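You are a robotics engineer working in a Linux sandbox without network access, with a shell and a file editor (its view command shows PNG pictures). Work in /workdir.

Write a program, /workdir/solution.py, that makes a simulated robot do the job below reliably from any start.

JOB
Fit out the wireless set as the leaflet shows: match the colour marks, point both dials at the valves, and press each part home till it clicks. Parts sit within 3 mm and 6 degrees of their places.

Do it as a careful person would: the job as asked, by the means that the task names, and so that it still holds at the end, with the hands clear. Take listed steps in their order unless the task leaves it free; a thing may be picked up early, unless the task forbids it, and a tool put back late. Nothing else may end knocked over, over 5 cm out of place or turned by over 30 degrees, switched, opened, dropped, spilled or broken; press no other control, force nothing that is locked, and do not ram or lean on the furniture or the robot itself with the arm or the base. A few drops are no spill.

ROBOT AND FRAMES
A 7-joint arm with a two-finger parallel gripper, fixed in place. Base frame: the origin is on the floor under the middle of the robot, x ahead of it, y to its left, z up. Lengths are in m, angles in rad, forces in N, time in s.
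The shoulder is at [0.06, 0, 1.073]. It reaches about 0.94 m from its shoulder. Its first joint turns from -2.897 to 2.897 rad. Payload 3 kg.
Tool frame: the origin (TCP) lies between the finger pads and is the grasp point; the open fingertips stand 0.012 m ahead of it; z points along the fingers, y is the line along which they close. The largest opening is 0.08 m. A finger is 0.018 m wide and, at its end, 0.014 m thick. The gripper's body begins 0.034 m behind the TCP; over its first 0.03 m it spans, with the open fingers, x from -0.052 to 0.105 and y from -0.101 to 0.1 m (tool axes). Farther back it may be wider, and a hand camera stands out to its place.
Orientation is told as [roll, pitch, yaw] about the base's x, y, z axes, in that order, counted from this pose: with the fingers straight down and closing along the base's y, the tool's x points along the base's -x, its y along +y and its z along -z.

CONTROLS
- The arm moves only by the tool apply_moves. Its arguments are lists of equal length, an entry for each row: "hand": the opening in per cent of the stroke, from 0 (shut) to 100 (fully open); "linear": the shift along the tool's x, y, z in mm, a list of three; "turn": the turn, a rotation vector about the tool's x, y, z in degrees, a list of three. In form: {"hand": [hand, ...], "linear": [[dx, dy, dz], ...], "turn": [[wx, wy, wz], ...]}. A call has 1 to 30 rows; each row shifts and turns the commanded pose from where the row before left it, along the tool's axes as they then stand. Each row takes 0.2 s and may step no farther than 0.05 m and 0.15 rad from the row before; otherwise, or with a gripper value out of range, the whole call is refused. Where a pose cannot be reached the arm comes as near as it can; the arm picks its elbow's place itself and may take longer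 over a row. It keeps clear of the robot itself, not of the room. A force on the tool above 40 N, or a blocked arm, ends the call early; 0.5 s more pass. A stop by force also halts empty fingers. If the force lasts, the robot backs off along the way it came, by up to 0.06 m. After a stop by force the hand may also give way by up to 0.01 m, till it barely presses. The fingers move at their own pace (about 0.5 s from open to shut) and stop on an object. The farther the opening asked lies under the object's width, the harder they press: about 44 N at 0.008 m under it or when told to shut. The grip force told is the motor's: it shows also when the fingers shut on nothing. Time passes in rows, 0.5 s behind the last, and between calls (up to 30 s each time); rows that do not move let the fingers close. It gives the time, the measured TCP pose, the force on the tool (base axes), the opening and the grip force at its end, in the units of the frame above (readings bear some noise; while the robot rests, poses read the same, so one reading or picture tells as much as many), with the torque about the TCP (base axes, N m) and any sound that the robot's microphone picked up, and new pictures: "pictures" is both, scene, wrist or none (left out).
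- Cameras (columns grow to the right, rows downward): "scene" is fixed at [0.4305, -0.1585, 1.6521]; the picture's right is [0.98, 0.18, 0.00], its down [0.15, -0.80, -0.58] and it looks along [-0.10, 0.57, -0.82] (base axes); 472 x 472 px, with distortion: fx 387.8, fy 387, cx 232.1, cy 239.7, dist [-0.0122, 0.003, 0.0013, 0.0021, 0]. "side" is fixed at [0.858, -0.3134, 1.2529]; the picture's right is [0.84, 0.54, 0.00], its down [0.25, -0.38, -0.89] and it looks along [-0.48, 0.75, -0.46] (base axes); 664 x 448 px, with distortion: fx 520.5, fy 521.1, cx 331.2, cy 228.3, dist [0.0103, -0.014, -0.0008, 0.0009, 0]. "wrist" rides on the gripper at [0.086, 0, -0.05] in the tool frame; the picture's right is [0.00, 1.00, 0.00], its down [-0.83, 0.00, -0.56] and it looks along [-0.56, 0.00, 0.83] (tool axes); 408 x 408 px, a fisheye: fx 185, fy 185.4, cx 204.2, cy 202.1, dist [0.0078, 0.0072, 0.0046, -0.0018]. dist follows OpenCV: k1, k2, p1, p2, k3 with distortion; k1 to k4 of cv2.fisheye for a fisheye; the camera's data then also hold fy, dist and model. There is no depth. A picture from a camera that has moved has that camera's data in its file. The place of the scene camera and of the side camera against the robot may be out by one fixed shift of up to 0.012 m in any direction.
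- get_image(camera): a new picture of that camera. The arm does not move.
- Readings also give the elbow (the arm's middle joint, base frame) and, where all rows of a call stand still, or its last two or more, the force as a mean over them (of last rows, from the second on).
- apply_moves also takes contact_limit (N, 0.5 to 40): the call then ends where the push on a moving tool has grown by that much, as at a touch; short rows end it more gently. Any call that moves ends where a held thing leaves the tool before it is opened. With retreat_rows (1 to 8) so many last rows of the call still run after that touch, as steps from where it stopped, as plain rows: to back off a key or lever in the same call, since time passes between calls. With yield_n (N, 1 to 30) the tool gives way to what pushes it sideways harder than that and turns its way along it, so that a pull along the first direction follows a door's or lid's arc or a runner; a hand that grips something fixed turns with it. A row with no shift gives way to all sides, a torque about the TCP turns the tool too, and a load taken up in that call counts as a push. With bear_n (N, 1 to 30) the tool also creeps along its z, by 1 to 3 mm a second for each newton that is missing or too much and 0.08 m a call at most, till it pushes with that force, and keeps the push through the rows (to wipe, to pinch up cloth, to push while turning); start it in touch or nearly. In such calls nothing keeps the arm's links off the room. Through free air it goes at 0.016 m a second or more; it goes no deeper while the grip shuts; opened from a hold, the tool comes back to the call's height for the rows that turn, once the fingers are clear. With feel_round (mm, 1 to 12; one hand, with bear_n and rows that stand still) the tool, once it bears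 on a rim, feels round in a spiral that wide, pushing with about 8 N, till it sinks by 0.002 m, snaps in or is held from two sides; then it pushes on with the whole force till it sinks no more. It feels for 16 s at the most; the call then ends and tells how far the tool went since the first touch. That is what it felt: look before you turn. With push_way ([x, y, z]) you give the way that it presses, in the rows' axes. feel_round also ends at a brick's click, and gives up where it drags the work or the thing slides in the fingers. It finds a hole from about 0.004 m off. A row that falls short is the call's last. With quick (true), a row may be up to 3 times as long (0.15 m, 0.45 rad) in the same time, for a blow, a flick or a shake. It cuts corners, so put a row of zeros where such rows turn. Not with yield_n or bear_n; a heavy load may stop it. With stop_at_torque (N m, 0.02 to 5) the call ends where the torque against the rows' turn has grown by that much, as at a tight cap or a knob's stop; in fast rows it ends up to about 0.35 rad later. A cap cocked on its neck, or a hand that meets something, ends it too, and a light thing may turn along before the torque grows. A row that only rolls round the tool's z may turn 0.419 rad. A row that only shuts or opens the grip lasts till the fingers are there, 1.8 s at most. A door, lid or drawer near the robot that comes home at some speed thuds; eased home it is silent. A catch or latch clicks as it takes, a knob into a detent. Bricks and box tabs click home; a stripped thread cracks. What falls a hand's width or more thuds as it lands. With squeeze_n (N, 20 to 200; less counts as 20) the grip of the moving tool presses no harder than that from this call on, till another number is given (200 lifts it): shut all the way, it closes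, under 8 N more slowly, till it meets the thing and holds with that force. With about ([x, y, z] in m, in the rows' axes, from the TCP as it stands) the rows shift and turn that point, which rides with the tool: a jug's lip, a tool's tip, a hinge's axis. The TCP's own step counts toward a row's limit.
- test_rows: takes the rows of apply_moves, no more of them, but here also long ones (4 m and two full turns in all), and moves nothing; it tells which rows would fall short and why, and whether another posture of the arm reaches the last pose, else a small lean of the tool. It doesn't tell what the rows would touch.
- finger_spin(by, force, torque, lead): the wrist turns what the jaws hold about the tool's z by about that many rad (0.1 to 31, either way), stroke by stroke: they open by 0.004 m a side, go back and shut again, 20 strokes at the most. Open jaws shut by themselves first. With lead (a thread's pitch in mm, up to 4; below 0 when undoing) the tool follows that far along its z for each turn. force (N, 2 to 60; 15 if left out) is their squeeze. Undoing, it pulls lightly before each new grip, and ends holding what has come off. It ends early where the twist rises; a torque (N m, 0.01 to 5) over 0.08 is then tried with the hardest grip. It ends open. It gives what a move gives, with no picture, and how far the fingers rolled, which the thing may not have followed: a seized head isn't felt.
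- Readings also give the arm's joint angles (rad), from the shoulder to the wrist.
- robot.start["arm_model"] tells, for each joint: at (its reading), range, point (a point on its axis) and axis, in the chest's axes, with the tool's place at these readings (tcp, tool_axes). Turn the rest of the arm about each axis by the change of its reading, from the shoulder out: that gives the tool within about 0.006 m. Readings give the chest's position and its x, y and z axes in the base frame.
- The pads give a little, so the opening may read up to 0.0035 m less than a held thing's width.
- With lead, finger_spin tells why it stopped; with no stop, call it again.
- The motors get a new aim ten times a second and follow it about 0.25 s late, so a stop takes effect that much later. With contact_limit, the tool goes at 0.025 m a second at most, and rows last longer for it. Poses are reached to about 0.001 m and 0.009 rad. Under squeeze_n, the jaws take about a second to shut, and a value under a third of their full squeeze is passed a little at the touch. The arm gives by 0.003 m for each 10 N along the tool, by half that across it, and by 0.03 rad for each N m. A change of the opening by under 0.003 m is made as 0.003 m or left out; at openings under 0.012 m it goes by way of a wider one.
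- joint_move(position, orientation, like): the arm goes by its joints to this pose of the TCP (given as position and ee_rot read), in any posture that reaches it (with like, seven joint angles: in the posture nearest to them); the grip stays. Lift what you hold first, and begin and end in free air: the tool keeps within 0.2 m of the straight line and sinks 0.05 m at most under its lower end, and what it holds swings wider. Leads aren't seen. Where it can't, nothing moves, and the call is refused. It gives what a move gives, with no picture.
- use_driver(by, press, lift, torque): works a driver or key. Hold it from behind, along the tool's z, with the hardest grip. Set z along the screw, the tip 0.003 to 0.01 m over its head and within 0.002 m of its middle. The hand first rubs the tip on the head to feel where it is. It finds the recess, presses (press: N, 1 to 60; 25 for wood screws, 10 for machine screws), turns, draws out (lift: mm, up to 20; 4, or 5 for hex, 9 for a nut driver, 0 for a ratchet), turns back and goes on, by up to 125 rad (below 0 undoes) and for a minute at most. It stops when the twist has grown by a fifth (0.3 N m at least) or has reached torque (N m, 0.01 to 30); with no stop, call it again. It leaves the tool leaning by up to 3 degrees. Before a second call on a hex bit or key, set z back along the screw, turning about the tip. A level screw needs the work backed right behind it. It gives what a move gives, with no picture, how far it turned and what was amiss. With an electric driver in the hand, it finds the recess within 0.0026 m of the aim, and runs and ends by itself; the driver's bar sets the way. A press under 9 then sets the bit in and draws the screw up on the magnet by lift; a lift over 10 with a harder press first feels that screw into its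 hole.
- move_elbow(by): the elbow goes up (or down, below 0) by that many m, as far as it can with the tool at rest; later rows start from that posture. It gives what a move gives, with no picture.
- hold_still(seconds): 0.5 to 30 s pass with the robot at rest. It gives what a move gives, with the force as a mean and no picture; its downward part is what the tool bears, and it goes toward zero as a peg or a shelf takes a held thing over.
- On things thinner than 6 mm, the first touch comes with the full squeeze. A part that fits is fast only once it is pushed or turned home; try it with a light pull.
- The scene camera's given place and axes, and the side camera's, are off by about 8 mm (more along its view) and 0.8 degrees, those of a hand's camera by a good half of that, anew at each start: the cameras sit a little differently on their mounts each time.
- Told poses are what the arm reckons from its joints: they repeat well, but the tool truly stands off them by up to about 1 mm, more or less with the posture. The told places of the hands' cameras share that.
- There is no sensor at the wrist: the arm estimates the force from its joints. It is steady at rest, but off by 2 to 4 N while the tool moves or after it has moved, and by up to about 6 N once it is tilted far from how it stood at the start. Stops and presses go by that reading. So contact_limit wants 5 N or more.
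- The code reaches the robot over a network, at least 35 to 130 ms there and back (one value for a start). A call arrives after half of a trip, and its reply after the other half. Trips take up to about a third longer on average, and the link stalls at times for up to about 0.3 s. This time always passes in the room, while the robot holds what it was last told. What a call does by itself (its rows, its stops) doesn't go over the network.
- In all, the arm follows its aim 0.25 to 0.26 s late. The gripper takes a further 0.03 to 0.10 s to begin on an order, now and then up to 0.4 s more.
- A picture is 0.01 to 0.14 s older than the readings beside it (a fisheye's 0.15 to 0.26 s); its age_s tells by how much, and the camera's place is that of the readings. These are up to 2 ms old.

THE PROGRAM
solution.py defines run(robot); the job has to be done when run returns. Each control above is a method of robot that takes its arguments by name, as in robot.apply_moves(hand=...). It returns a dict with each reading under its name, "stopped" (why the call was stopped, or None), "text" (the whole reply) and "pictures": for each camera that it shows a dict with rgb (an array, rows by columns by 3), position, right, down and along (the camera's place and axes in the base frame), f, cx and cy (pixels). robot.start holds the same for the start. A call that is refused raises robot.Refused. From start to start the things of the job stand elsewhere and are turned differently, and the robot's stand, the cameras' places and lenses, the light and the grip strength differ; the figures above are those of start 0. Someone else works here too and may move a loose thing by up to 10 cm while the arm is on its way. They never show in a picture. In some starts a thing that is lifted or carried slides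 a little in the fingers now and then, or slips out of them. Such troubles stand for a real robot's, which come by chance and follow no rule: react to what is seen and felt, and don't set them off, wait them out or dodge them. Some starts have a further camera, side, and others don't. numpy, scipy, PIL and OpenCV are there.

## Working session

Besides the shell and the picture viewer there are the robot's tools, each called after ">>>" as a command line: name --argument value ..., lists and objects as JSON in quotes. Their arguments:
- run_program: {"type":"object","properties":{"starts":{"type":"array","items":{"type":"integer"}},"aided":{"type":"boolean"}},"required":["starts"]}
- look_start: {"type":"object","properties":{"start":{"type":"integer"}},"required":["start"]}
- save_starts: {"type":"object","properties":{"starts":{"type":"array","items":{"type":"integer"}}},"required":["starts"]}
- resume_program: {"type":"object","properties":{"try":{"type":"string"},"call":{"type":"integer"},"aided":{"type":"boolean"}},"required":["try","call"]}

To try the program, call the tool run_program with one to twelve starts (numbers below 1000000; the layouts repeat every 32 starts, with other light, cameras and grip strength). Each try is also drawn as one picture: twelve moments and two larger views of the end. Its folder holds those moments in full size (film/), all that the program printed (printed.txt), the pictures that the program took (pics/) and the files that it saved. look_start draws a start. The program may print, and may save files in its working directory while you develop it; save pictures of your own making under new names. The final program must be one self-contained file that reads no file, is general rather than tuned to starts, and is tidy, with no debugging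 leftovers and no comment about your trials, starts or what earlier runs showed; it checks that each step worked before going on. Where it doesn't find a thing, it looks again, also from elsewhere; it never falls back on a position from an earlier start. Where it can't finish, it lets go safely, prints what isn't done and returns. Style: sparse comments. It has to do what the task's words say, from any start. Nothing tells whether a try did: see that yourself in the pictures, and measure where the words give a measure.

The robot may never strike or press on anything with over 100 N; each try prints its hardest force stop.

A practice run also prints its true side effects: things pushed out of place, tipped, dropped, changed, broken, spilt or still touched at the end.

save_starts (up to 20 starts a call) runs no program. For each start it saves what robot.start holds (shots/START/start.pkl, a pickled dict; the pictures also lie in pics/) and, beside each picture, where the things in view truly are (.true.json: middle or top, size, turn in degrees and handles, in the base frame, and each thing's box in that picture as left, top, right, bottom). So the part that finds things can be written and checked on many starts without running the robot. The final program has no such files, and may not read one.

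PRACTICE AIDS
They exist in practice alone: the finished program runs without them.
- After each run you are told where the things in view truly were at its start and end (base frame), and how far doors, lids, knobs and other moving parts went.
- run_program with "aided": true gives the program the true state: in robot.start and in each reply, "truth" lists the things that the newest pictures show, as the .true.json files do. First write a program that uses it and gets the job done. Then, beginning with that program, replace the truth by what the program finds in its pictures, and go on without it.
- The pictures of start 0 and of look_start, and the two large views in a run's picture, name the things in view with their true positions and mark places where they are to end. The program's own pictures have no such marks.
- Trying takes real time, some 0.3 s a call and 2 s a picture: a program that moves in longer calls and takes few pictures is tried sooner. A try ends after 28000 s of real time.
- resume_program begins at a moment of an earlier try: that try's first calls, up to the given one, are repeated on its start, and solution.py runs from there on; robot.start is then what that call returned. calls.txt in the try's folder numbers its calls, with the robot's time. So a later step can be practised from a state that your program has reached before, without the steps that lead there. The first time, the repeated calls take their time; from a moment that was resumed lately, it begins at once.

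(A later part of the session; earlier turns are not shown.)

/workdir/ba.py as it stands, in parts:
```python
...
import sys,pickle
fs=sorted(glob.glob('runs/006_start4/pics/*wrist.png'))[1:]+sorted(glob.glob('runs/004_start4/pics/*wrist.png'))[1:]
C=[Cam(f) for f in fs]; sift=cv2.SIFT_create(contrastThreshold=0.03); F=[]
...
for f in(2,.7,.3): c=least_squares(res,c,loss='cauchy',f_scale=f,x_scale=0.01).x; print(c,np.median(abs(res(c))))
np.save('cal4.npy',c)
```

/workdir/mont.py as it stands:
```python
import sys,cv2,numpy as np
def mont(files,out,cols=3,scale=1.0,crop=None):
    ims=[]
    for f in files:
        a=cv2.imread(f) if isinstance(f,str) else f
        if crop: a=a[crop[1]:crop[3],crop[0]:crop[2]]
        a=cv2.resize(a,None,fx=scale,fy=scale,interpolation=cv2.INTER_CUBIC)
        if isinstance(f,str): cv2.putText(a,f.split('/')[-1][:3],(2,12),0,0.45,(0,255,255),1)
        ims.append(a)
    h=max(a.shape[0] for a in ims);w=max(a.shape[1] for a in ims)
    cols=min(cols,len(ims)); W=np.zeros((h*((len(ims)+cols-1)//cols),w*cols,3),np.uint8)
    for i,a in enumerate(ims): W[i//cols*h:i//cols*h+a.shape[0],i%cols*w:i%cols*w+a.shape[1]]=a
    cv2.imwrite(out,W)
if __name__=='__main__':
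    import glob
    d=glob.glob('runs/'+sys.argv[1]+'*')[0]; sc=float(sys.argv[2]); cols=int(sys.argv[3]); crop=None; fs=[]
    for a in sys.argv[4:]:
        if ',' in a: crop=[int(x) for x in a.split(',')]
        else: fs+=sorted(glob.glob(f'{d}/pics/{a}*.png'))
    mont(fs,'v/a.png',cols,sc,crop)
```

View /workdir/v/a.png

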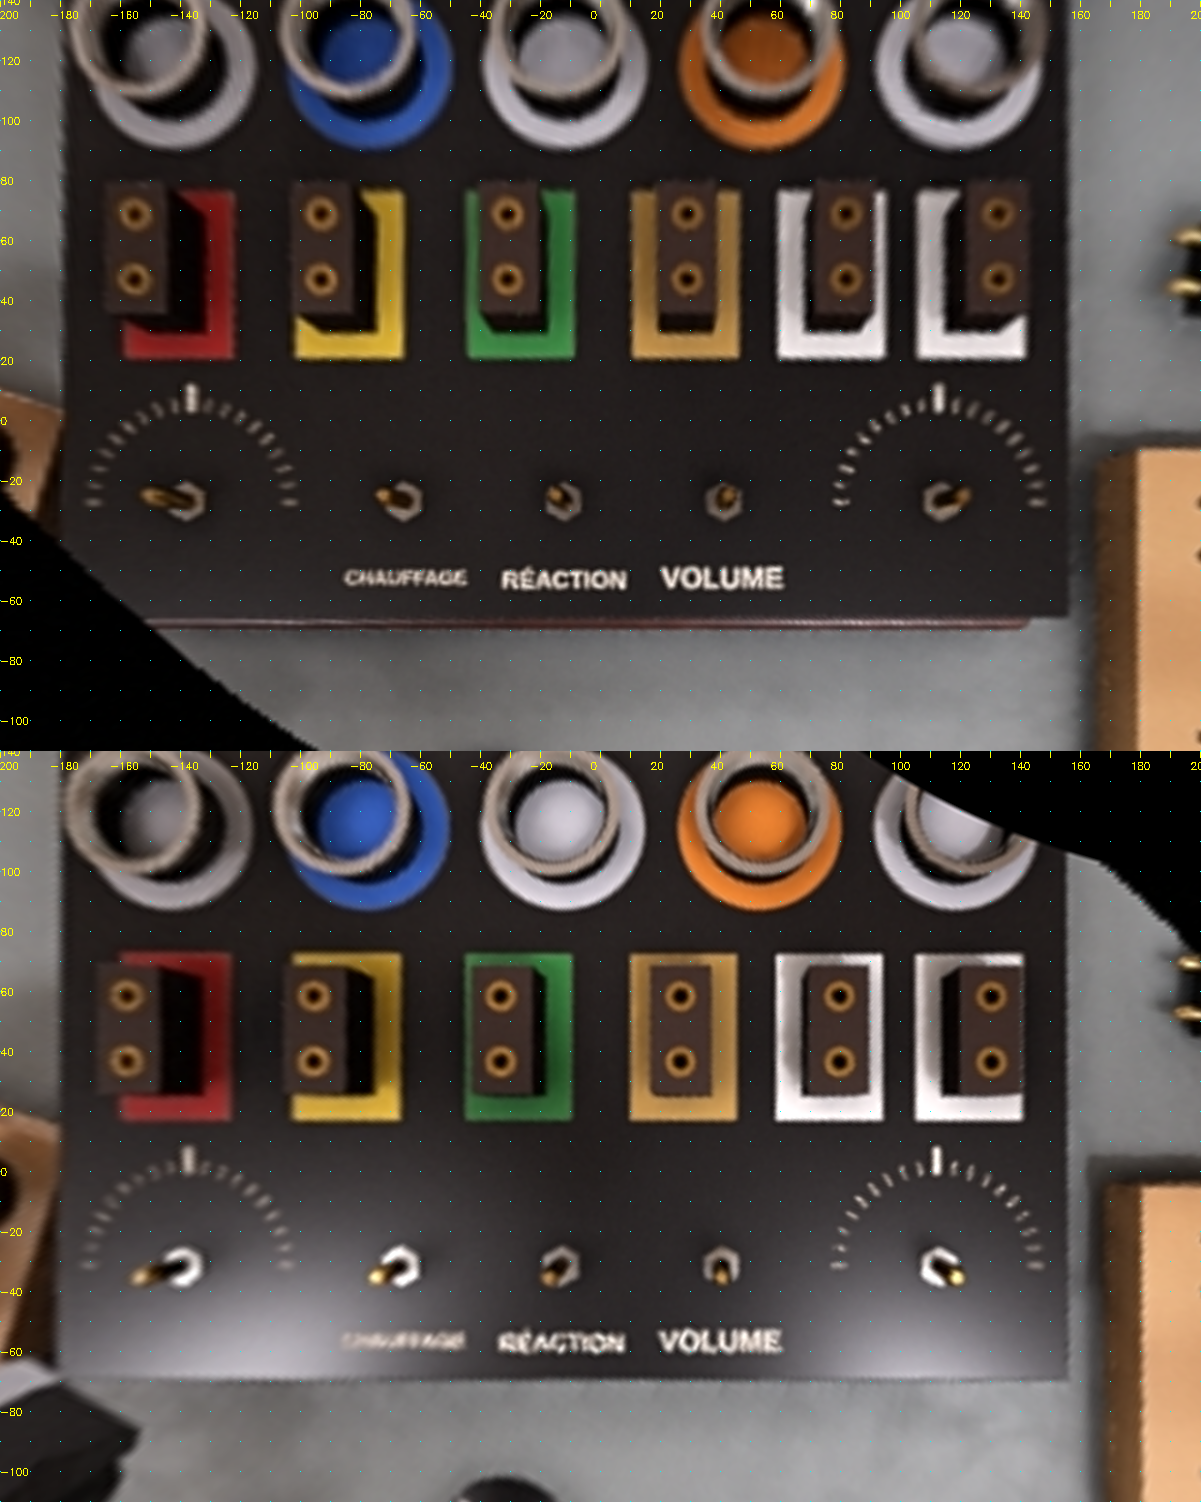

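```bash
mkdir -p /workdir/src; cd /workdir; cat > src/a_base.py <<'E'
"""Fits out the wireless set: knobs, dials, links and detector, coils, valves."""
import os

os.environ.setdefault("OPENBLAS_NUM_THREADS", "1")

import cv2
import numpy as np
from scipy import ndimage
from scipy.spatial.transform import Rotation

cv2.setNumThreads(1)

MM = 0.001
DEG = np.pi / 180
EX, EY, EZ = np.eye(3)
DOWN = np.diag([-1.0, 1.0, -1.0])


# ---------------------------------------------------------------- geometry

def unit(v):
    v = np.asarray(v, float)
    return v / (np.linalg.norm(v, axis=-1, keepdims=True) + 1e-12)


def rot(vector):
    return Rotation.from_rotvec(vector).as_matrix()


def rotvec(matrix):
    return Rotation.from_matrix(matrix).as_rotvec()


def angle(a, b):
    return np.arccos(np.clip(unit(a) @ unit(b), -1, 1))


def turn_onto(a, b):
    return rot(unit(np.cross(a, b)) * angle(a, b))


class Pose:
    def __init__(self, p=(0, 0, 0), R=np.eye(3)):
        self.p, self.R = np.array(p, float), np.array(R, float)

    def __call__(self, points):
        return np.asarray(points) @ self.R.T + self.p

    def __matmul__(self, other):
        return Pose(self(other.p), self.R @ other.R)

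    def inv(self):
        return Pose(-self.R.T @ self.p, self.R.T)

    def shifted(self, by):
        return Pose(self.p + by, self.R)

    def turned(self, by, about=None):
        about = self.p if about is None else about
        return Pose(about + by @ (self.p - about), by @ self.R)

    def towards(self, other, share):
        turn = rot(share * rotvec(other.R @ self.R.T))
        return Pose(self.p + share * (other.p - self.p), turn @ self.R)
E
cat > src/b_shape.py <<'E'


# ---------------------------------------------------------------- solid models

class Shape:
    """Boxes and turned surfaces, given in mm, each with a material."""

    def __init__(self, step=2.0):
        self.step = step * MM
        self.boxes, self.cones, self.circles, self.lines = [], [], [], []
        self.templates = {}

    def box(self, material, centre, size, edges=True):
        centre, half = np.array(centre) * MM, np.array(size) * MM / 2
        self.boxes.append((centre, half, MATERIAL[material]))
        for axis in range(3 if edges else 0):
            a, b = np.eye(3)[[(axis + 1) % 3, (axis + 2) % 3]] * half
            reach = np.eye(3)[axis] * half
            for corner in (a + b, a - b, b - a, -a - b):
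                if min(size) > 0.5 or corner[2] > 0:
                    self.lines.append((centre + corner - reach, centre + corner + reach))
        return self

    def turned(self, centre, profile, axis=2):
        """profile: (radius, height, material up to the next point), anticlockwise."""
        frame = Pose(np.array(centre) * MM, np.roll(np.eye(3), 2 - axis, axis=1))
        points = np.array([row[:2] for row in profile], float) * MM
        steps = unit(np.diff(points, axis=0))
        normals = steps[:, ::-1] * [1, -1]
        for i, row in enumerate(profile[:-1]):
            self.cones.append((frame, *points[i], *points[i + 1], MATERIAL[row[2]]))
        for i, (radius, height) in enumerate(points):
            before, after = max(i - 1, 0), min(i, len(steps) - 1)
            marked = (before == after or steps[before] @ steps[after] < 0.7
                      or profile[before][2] != profile[after][2])
            if radius > 0:
                self.circles.append((frame, radius, height, marked, normals[[before, after]]))
        return self

    def cast(self, origin, rays):
        """Depth and material (-1 for none) along each ray."""
        depth, material = np.full(len(rays), np.inf), np.full(len(rays), -1)

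        def keep(t, valid, kind):
            nearer = valid & (t > 0) & (t < depth)
            depth[nearer], material[nearer] = t[nearer], kind

        with np.errstate(all="ignore"):
            inverse = 1 / rays
            for centre, half, kind in self.boxes:
                mid, spread = (centre - origin) * inverse, np.abs(half * inverse)
                enter = (mid - spread).max(1)
                keep(enter, enter <= (mid + spread).min(1), kind)
            last = None
            for frame, r0, h0, r1, h1, kind in self.cones:
                if frame is not last:
                    last = frame
                    ox, oy, oz = ((origin - frame.p) @ frame.R).T
                    dx, dy, dz = (rays @ frame.R).T
                    dd, od, oo = dx * dx + dy * dy, ox * dx + oy * dy, ox * ox + oy * oy
                if abs(h1 - h0) < 1e-6:
                    t = (h0 - oz) / dz
                    square = dd * t * t + 2 * od * t + oo
                    keep(t, (square - r0 * r0) * (square - r1 * r1) <= 0, kind)
                    continue
                slope = (r1 - r0) / (h1 - h0)
                radius, growth = r0 + slope * (oz - h0), slope * dz
                a, b = dd - growth * growth, od - radius * growth
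                root = np.sqrt(b * b - a * (oo - radius * radius))
                for t in ((-b - root) / a, (-b + root) / a):
                    height = oz + t * dz
                    keep(t, (height - h0) * (height - h1) <= 0, kind)
        return depth, material

    def shares(self, length, least=1):
        count = max(least, int(length / self.step))
        return (np.arange(count)[:, None] + 0.5) / count

    def outline(self, eye):
        """Points and tangents of all edges and silhouettes as seen from eye."""
        lines, points, tangents = list(self.lines), [], []
        for frame, r0, h0, r1, h1, _ in self.cones:
            e = frame.inv()(eye)
            if abs(h1 - h0) < 1e-6:
                continue
            cosine = (r0 + (r1 - r0) / (h1 - h0) * (e[2] - h0)) / (np.hypot(*e[:2]) + 1e-9)
            for side in (-1, 1) if abs(cosine) < 1 else ():
                at = np.arctan2(e[1], e[0]) + side * np.arccos(cosine)
                out = np.array([np.cos(at), np.sin(at), 0])
                lines.append((frame(r0 * out + h0 * EZ), frame(r1 * out + h1 * EZ)))
        for a, b in lines:
            points.append(a + self.shares(np.linalg.norm(b - a)) * (b - a))
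            tangents.append(np.broadcast_to(unit(b - a), points[-1].shape))
        for frame, radius, height, marked, normals in self.circles:
            at = 2 * np.pi * self.shares(2 * np.pi * radius, 8)
            out = np.cos(at) * EX + np.sin(at) * EY
            if not marked:
                sight = frame.inv()(eye) - radius * out - height * EZ
                facing = np.c_[(sight * out).sum(1), sight[:, 2]] @ normals.T
                out = out[facing.prod(1) < 0]
            points.append(frame(radius * out + height * EZ))
            tangents.append(out[:, [1, 0, 2]] * [-1, 1, 0] @ frame.R.T)
        return np.vstack(points), np.vstack(tangents)
E
cat > src/c_model.py <<'E'


COLOURS = dict(
    table=(1.0, 1.0, 1.0), black=(0.27, 0.25, 0.25), white=(1.5, 1.45, 1.45),
    cream=(1.4, 1.25, 1.0), brass=(1.0, 0.7, 0.3), red=(1.15, 0.3, 0.27),
    yellow=(1.45, 1.15, 0.3), green=(0.4, 0.9, 0.45), blue=(0.35, 0.55, 1.15),
    orange=(1.35, 0.75, 0.3), wood=(1.4, 1.0, 0.6), brown=(0.38, 0.24, 0.22),
    silver=(0.9, 0.85, 0.8), blue_glass=(0.13, 0.15, 0.4), orange_glass=(0.55, 0.17, 0.1),
    glass=(0.6, 0.6, 0.57), hole=(0.15, 0.12, 0.1))
MATERIAL = {name: i for i, name in enumerate(COLOURS)}
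TINT = np.array(list(COLOURS.values()))
E
cat > src/d_view.py <<'E'


# ---------------------------------------------------------------- pictures

def hand_shape(opening):
    shape = Shape().box("white", (0, 0, -70), (56, 210, 70))
    for side in (-1, 1):
        inner = opening / MM / 2
        shape.box("black", (0, side * (inner + 7.5), 0), (20, 15, 26))
        shape.box("white", (0, side * (inner + 15), -14), (22, 16, 16))
        shape.box("white", (0, side * (inner + 17), -30), (24, 24, 22))
    return shape


class View:
    """A picture with its camera; mount is the correction to the camera's told place."""

    def __init__(self, picture, mount=None, tool=None, opening=0.08):
        self.data, self.rgb = picture, picture["rgb"]
        u, _, v = np.linalg.svd(np.array([picture[k] for k in ("right", "down", "along")]).T)
        self.told = Pose(picture["position"], u @ v)
        self.mount = Pose() if mount is None else mount
        self.tool, self.hand = tool, hand_shape(opening)
        self.fisheye = picture["model"] == "fisheye"
        self.focal = np.array([picture["f"], picture["fy"]])
        self.middle = np.array([picture["cx"], picture["cy"]])
        self.image = self.rgb.astype(np.float32) / 150

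    @property
    def pose(self):
        return self.told @ self.mount

    def bend(self, theta):
        k, square = self.data["dist"], theta * theta
        return 1 + square * (k[0] + square * (k[1] + square * (k[2] + square * k[3])))

    def project(self, points):
        pose = self.pose
        local = (points - pose.p) @ pose.R
        flat, z = local[..., :2], local[..., 2:]
        if self.fisheye:
            radius = np.hypot(flat[..., :1], flat[..., 1:]) + 1e-12
            theta = np.minimum(np.arctan2(radius, z), 1.5)
            return flat * (theta * self.bend(theta) / radius) * self.focal + self.middle
        flat = flat / np.maximum(z, 1e-3)
        square = np.minimum((flat * flat).sum(-1, keepdims=True), 2)
        k = self.data["dist"]
        return flat * (1 + square * (k[0] + square * k[1])) * self.focal + self.middle

    def rays(self, pixels):
        flat = (pixels - self.middle) / self.focal
        radius = theta = np.linalg.norm(flat, axis=-1, keepdims=True) + 1e-12
        if not self.fisheye:
            return unit(np.concatenate([flat, np.ones_like(radius)], -1)) @ self.pose.R.T
        for _ in range(5):
            theta = radius / self.bend(np.minimum(theta, 1.5))
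        return np.concatenate([flat / radius * np.sin(theta), np.cos(theta)], -1) @ self.pose.R.T

    def sees(self, points):
        pixels, size = self.project(points), np.array(self.rgb.shape[1::-1])
        inside = ((pixels > 3) & (pixels < size - 4)).all(1)
        if self.fisheye:
            inside &= np.linalg.norm(pixels - self.middle, axis=1) < size[0] / 2 - 2
        return inside & ~self.hidden(points, self.hand, self.tool) if self.tool else inside

    def hidden(self, points, shape, pose, slack=0.8 * MM):
        eye = pose.inv()(self.pose.p)
        sight = pose.inv()(points) - eye
        return shape.cast(eye, unit(sight))[0] < np.linalg.norm(sight, axis=1) - slack


def sample(image, pixels):
    """Bilinear look-up at an array of pixels with two leading axes."""
    return cv2.remap(image, pixels.astype(np.float32), None, cv2.INTER_LINEAR,
                     borderMode=cv2.BORDER_REPLICATE)


class Edges:
    """The visible edges of a shape in one view, matched to the picture along their normals."""

    def __init__(self, view, shape, pose, others=()):
        eye = pose.inv()(view.pose.p)
        points, tangents = shape.outline(eye)
        sight = points - eye
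        across = unit(np.cross(sight, tangents))
        world = pose(points)
        good = view.sees(world) & ~view.hidden(world, shape, pose)
        good &= np.abs((unit(sight) * tangents).sum(1)) < 0.95
        for other, at in others:
            good &= ~view.hidden(world, other, at, 2 * MM)
        sight, across = sight[good], across[good]
        apart = np.linalg.norm(sight, axis=1, keepdims=True) * 0.9 / view.focal[0]
        sides = [shape.cast(eye, unit(sight + s * apart * across))[1] for s in (-1, 1)]
        self.view, self.points, self.across, self.sides = view, points[good], across, sides
        self.index = np.flatnonzero(good)
        self.tangents = tangents[good]
        self.change = TINT[np.maximum(sides[1], 0)] - TINT[np.maximum(sides[0], 0)]
        self.plain = np.linalg.norm(self.change, axis=1) < 0.45

    def match(self, pose, reach):
        """Finds the nearest fitting edge within reach pixels; sets found and weight."""
        view, world = self.view, pose(self.points)
        at = view.project(world)
        along = unit(view.project(world + self.tangents @ pose.R.T * 1e-4) - at)
        normal = along[:, ::-1] * [1, -1]
        sideways = view.project(world + self.across @ pose.R.T * 1e-4) - at
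        self.normal = normal = normal * np.sign((normal * sideways).sum(1, keepdims=True))
        self.found, self.weight = at, np.zeros(len(at))
        if not len(at):
            return
        offsets = np.arange(-reach - 1, reach + 1.01, 0.25)
        line = at[:, None] + offsets[None, :, None] * normal[:, None]
        profile = sum(sample(view.image, line + s * along[:, None]) for s in (-0.7, 0, 0.7)) / 3
        slope = (profile[:, 6:] - profile[:, :-6]) / 1.5
        strength = np.where(self.plain[:, None], np.linalg.norm(slope, axis=2),
                            np.einsum("nkc,nc->nk", slope, unit(self.change)))
        offsets = offsets[4:-4]
        before, peak, after = strength[:, :-2], strength[:, 1:-1], strength[:, 2:]
        merit = np.where((peak >= before) & (peak > after), np.maximum(peak, 0), 0)
        best = (np.sqrt(merit) * np.exp(-0.5 * (offsets / (0.8 * reach)) ** 2)).argmax(1)
        rows = np.arange(len(at))
        before, peak, after, merit = (a[rows, best] for a in (before, peak, after, merit))
        fine = 0.125 * (after - before) / np.maximum(2 * peak - before - after, 1e-6)
        self.found = at + normal * (offsets[best] + np.clip(fine, -0.125, 0.125))[:, None]
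        self.weight = np.clip((merit - 0.03) / 0.15, 0, 1) * np.where(self.plain, 0.3, 1)

    def errors(self, pose):
        """Pixel errors, world points and the errors' gradients by those points."""
        world = pose(self.points)
        moved = self.view.project(world + np.vstack([np.zeros(3), np.eye(3)])[:, None] * 1e-5)
        offsets = ((moved - self.found) * self.normal).sum(2)
        return offsets[0], world, (offsets[1:] - offsets[0]).T / 1e-5
E
cat > dev.py <<'E'
import glob,json,sys,pickle,time
def load(names=None):
    g=sys._getframe(1).f_globals
    for f in sorted(glob.glob('/workdir/src/*.py')):
        if names is None or f.split('/')[-1][0] in names: exec(compile(open(f).read(),f,'exec'),g)
    g['np'].set_printoptions(precision=4,suppress=True,linewidth=150)
import numpy as np, cv2
from mont import mont
def picture(f):
    d=json.load(open(f.replace('.png','.json'))); d['rgb']=cv2.imread(f)[...,::-1].copy(); return d
def draw(view,sets,scale=3,pad=12,box=None):
    """sets: list of (pixels, colour)"""
    P=np.vstack([s[0] for s in sets]+[np.zeros((0,2))])
    if box is None:
        if not len(P): P=np.array([[204,204.]])
        lo=np.maximum(P.min(0)-pad,0).astype(int);hi=np.minimum(P.max(0)+pad,view.rgb.shape[1::-1]).astype(int)
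    else: lo,hi=np.array(box[:2]),np.array(box[2:])
    im=cv2.resize(view.rgb[lo[1]:hi[1],lo[0]:hi[0],::-1],None,fx=scale,fy=scale,interpolation=cv2.INTER_CUBIC)
    for px,c in sets:
        for u in ((px-lo+.5)*scale-.5).round().astype(int): cv2.circle(im,(int(u[0]),int(u[1])),1 if scale>3 else 0,c,-1)
    return im
E
cat > fitset.py <<'E'
from dev import *
load('abcd')
from scipy.optimize import least_squares
NOM=Pose([0.086,0,-0.05],np.array([[0,1,0],[-.8266,0,-.5628],[-.5628,0,.8266]]).T)
def wrist(f,mount):
    v=View(picture(f),mount); v.tool=v.told@NOM.inv(); return v
P0=dict(top=39,W=320,D=200,sy=10,x0=-123,x1=-69,x2=-14,x3=39,x4=85,x5=130,mw=34,ml=54,bw=18,bl=40,bh=12,pin=10,hr=2.2,br=4.5,vy=75,vp=62,vr=26,ro=18.5,ri=15,rh=12,ky=-63,kx=52,dx=120,dy=-63,sh=14,dh=16,sr=2.5,nr=5.5,nh=2)
def chassis(P):
    globals().update(P); s=Shape(3)
    s.box('black',(0,0,top/2),(W,D,top))
    for x,c in zip((x0,x1,x2,x3,x4,x5),'red yellow green brass white white'.split()):
        s.box(c,(x,sy,top),(mw,ml,.2)); s.box('brown',(x,sy,top+bh/2),(bw,bl,bh))
        for y in(-pin,pin): s.turned((x,sy+y,top+bh+.1),[(br,0,'brass'),(hr,0,'hole'),(0,0)])
    for i,c in enumerate('white blue white orange white'.split()):
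        s.turned(((i-2)*vp,vy,top+.1),[(vr,0,c),(ro,0,'hole'),(ro,rh,'silver'),(ri,rh,'hole'),(ri,0,c),(0,0)])
    for x,y,h in((-dx,dy,dh),(-kx,ky,sh),(0,ky,sh),(kx,ky,sh),(dx,dy,dh)):
        s.turned((x,y,top),[(nr,nh,'silver'),(sr,nh,'brass'),(sr,h,'brass'),(0,h)])
    return s
def fitparams(make,P,views,poses,mount,free,dof,reaches=(4,3,2,1.5,1.5),fitmount=True):
    """poses: one Pose per view (shared objects allowed); dof: function(pose, vector)->pose"""
    P=dict(P); uniq=list({id(p):p for p in poses}.values()); nd=dof.n
    for reach in reaches:
        sh=make(P); E=[Edges(v,sh,p) for v,p in zip(views,poses)]
        for e,p in zip(E,poses): e.match(p,reach)
        # derivative of the sample points by parameters
        dP=[]
        for k in free:
            s2=make({**P,k:P[k]+1e-4}); d=[]
            for e,p in zip(E,poses):
                q=s2.outline(p.inv()(e.view.pose.p))[0]; q0=sh.outline(p.inv()(e.view.pose.p))[0]
                d.append((q[e.index]-e.points)/1e-4 if len(q)==len(q0) else None)
            if any(a is None for a in d):
                s2=make({**P,k:P[k]-1e-4}); d=[-(s2.outline(p.inv()(e.view.pose.p))[0][e.index]-e.points)/1e-4 for e,p in zip(E,poses)]
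            dP.append(d)
        J=[];r=[];w=[]
        for i,(e,p) in enumerate(zip(E,poses)):
            er,X,g=e.errors(p); c=e.view.pose
            Jp=np.zeros((len(er),nd*len(uniq))); k=[id(u) for u in uniq].index(id(p))
            for j in range(nd): Jp[:,k*nd+j]=((dof(p,np.eye(nd)[j]*1e-6)(e.points)-X)*g).sum(1)/1e-6
            J.append(np.c_[np.array([((d[i]@p.R.T)*g).sum(1) for d in dP]).T.reshape(len(er),-1),Jp,-g@c.R*fitmount,-np.cross(X-c.p,g)@c.R*fitmount]); r.append(er); w.append(e.weight)
        J=np.vstack(J);r=np.concatenate(r);w=np.concatenate(w); x=np.zeros(J.shape[1])
        for it in range(8):
            ww=w/(1+((r+J@x)/(reach/4))**2); x=-np.linalg.solve(J.T@(J*ww[:,None])+np.eye(len(x))*.3,J.T@(ww*r))
        for k,d in zip(free,x): P[k]+=d
        for k,u in enumerate(uniq): n=dof(u,x[len(free)+k*nd:][:nd]); u.p,u.R=n.p,n.R
        m=mount@Pose(x[-6:-3],rot(x[-3:])); mount.p,mount.R=m.p,m.R
        print(reach,len(r),np.median(abs(r[w>.5])).round(3),(w>.2).mean().round(2))
    return P
def planar(p,x): return Pose(p.p+[x[0],x[1],0],rot(EZ*x[2])@p.R)
planar.n=3
if __name__=='__main__':
    c=np.load('cal4.npy'); mount=Pose(c[:3],rot(c[3:]))
    fs=sorted(glob.glob('runs/006_start4/pics/*wrist.png'))[1:8]+sorted(glob.glob('runs/004_start4/pics/*wrist.png'))[1:5]
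    V=[wrist(f,mount) for f in fs]
    pose=Pose([0.754,0.182,0.74],rot(-EZ*np.pi/2))
    P=fitparams(chassis,P0,V,[pose]*len(V),mount,['top'],planar,(8,6,4,3))
    P=fitparams(chassis,P,V,[pose]*len(V),mount,list(P0),planar)
    print({k:round(float(v),1) for k,v in P.items()}); print(pose.p,rotvec(pose.R)/DEG,mount.p,rotvec(mount.R))
    pickle.dump((mount.p,mount.R),open('mount4.pkl','wb'))
    s=chassis(P); mont([draw(v,[(v.project(pose(Edges(v,s,pose).points)),(255,0,255))],3) for v in (V[0],V[3],V[9],V[10])],'v/a.png',2)
E
time python3 fitset.py
```

```text
8 19118 1.282 0.98
6 19032 0.643 0.97
4 18944 0.594 0.95
3 19027 0.57 0.93Traceback (most recent call last):
  File "/workdir/fitset.py", line 57, in <module>
    P=fitparams(chassis,P,V,[pose]*len(V),mount,list(P0),planar)
  File "/workdir/fitset.py", line 33, in fitparams
    s2=make({**P,k:P[k]-1e-4}); d=[-(s2.outline(p.inv()(e.view.pose.p))[0][e.index]-e.points)/1e-4 for e,p in zip(E,poses)]
                                     ~~~~~~~~~~~~~~~~~~~~~~~~~~~~~~~~~~~~~^^^^^^^^^
IndexError: index 2985 is out of bounds for axis 0 with size 2985

real	0m4.186s
user	0m3.945s
sys	0m0.181s
```

View /workdir/v/a.png

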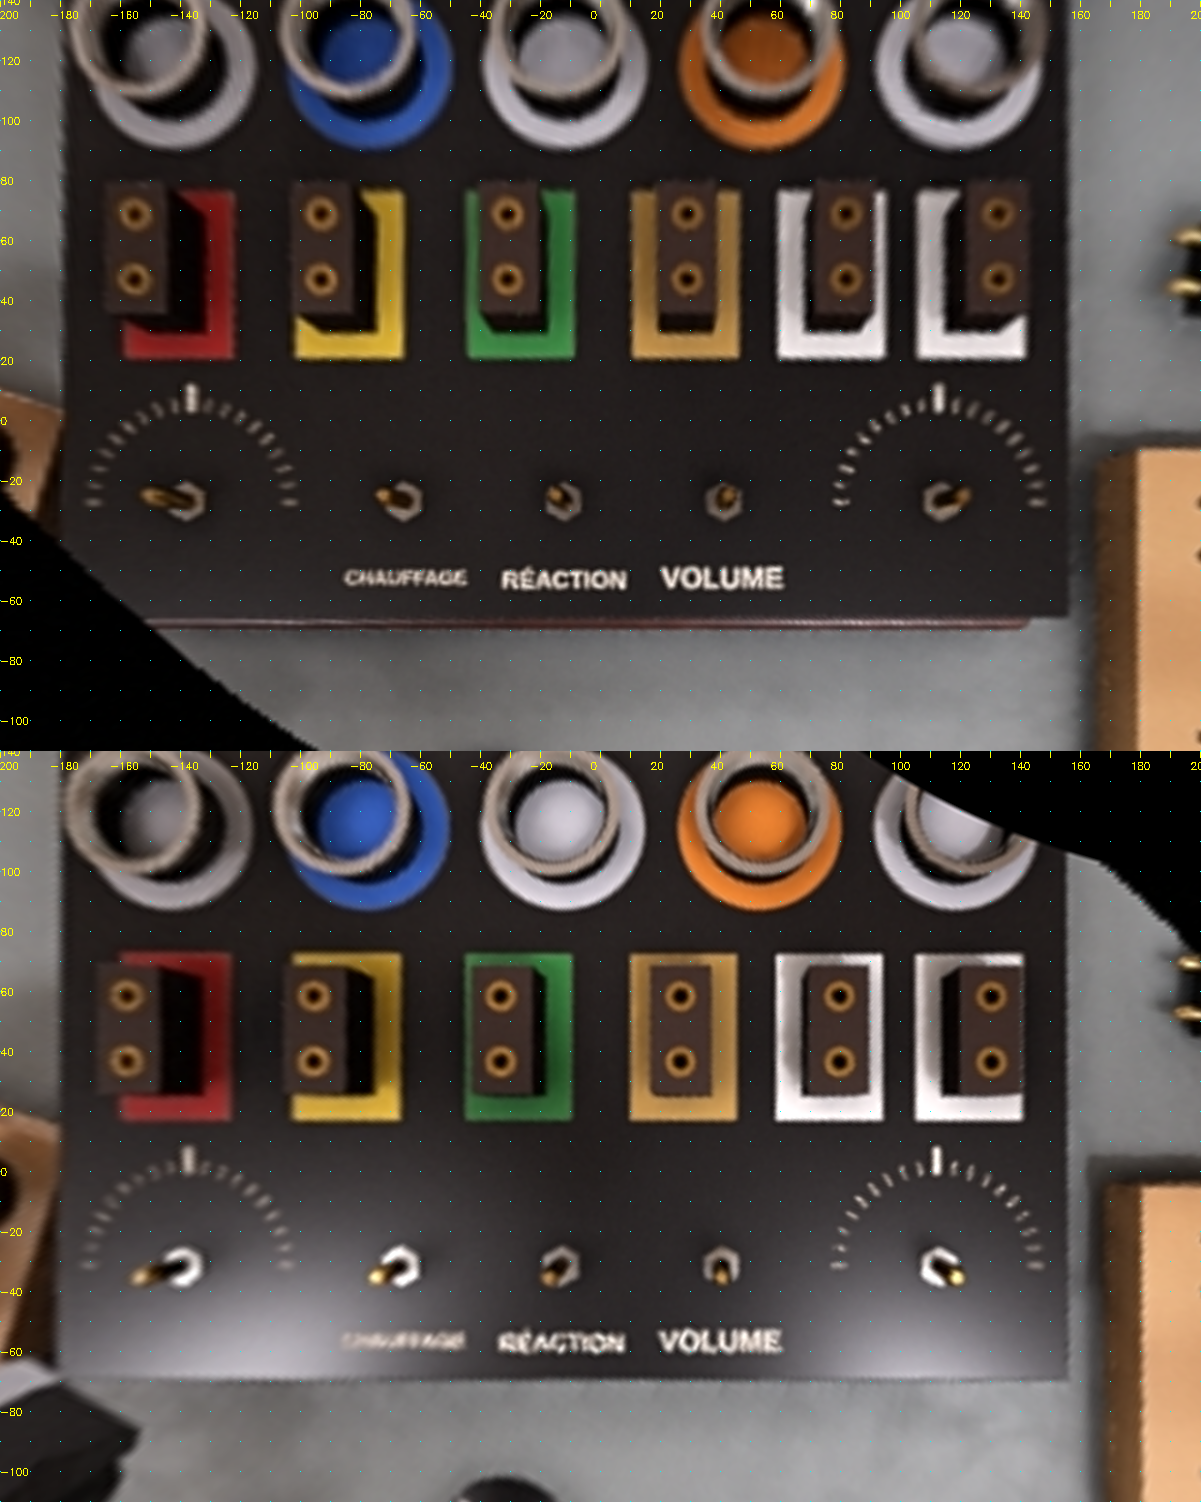

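```bash
cd /workdir; sed -i 's/    s=chassis(P); mont/    s=chassis(P); mont/; s/s=Shape(3)/s=Shape(3.0137)/; s/^                s2=make({\*\*P,k:P\[k\]-1e-4}).*/                d=[a if a is not None else 0*e.points for a,e in zip(d,E)]/' fitset.py; time python3 fitset.py
```

```text
8 18776 1.276 0.98
6 18700 0.639 0.97
4 18697 0.596 0.95
3 18694 0.57 0.93
4 18688 0.585 0.95
3 19076 0.254 0.95
2 19066 0.225 0.92
1.5 19033 0.208 0.89
1.5 19053 0.202 0.89
{'top': 41.0, 'W': 318.1, 'D': 208.6, 'sy': 4.6, 'x0': -122.1, 'x1': -68.2, 'x2': -14.0, 'x3': 37.9, 'x4': 84.0, 'x5': 128.2, 'mw': 33.9, 'ml': 52.8, 'bw': 17.6, 'bl': 37.3, 'bh': 13.8, 'pin': 9.5, 'hr': 1.9, 'br': 4.4, 'vy': 70.9, 'vp': 62.1, 'vr': 26.0, 'ro': 18.0, 'ri': 14.3, 'rh': 8.3, 'ky': -67.4, 'kx': 49.9, 'dx': 118.1, 'dy': -67.3, 'sh': 12.0, 'dh': 12.1, 'sr': 2.7, 'nr': 5.6, 'nh': 2.0}
[0.7588 0.1799 0.74  ] [  0.       0.     -89.9975] [ 0.0001 -0.0014  0.014 ] [-0.0056  0.0019  0.002 ]
real	0m18.780s
user	0m19.324s
sys	0m0.160s
```

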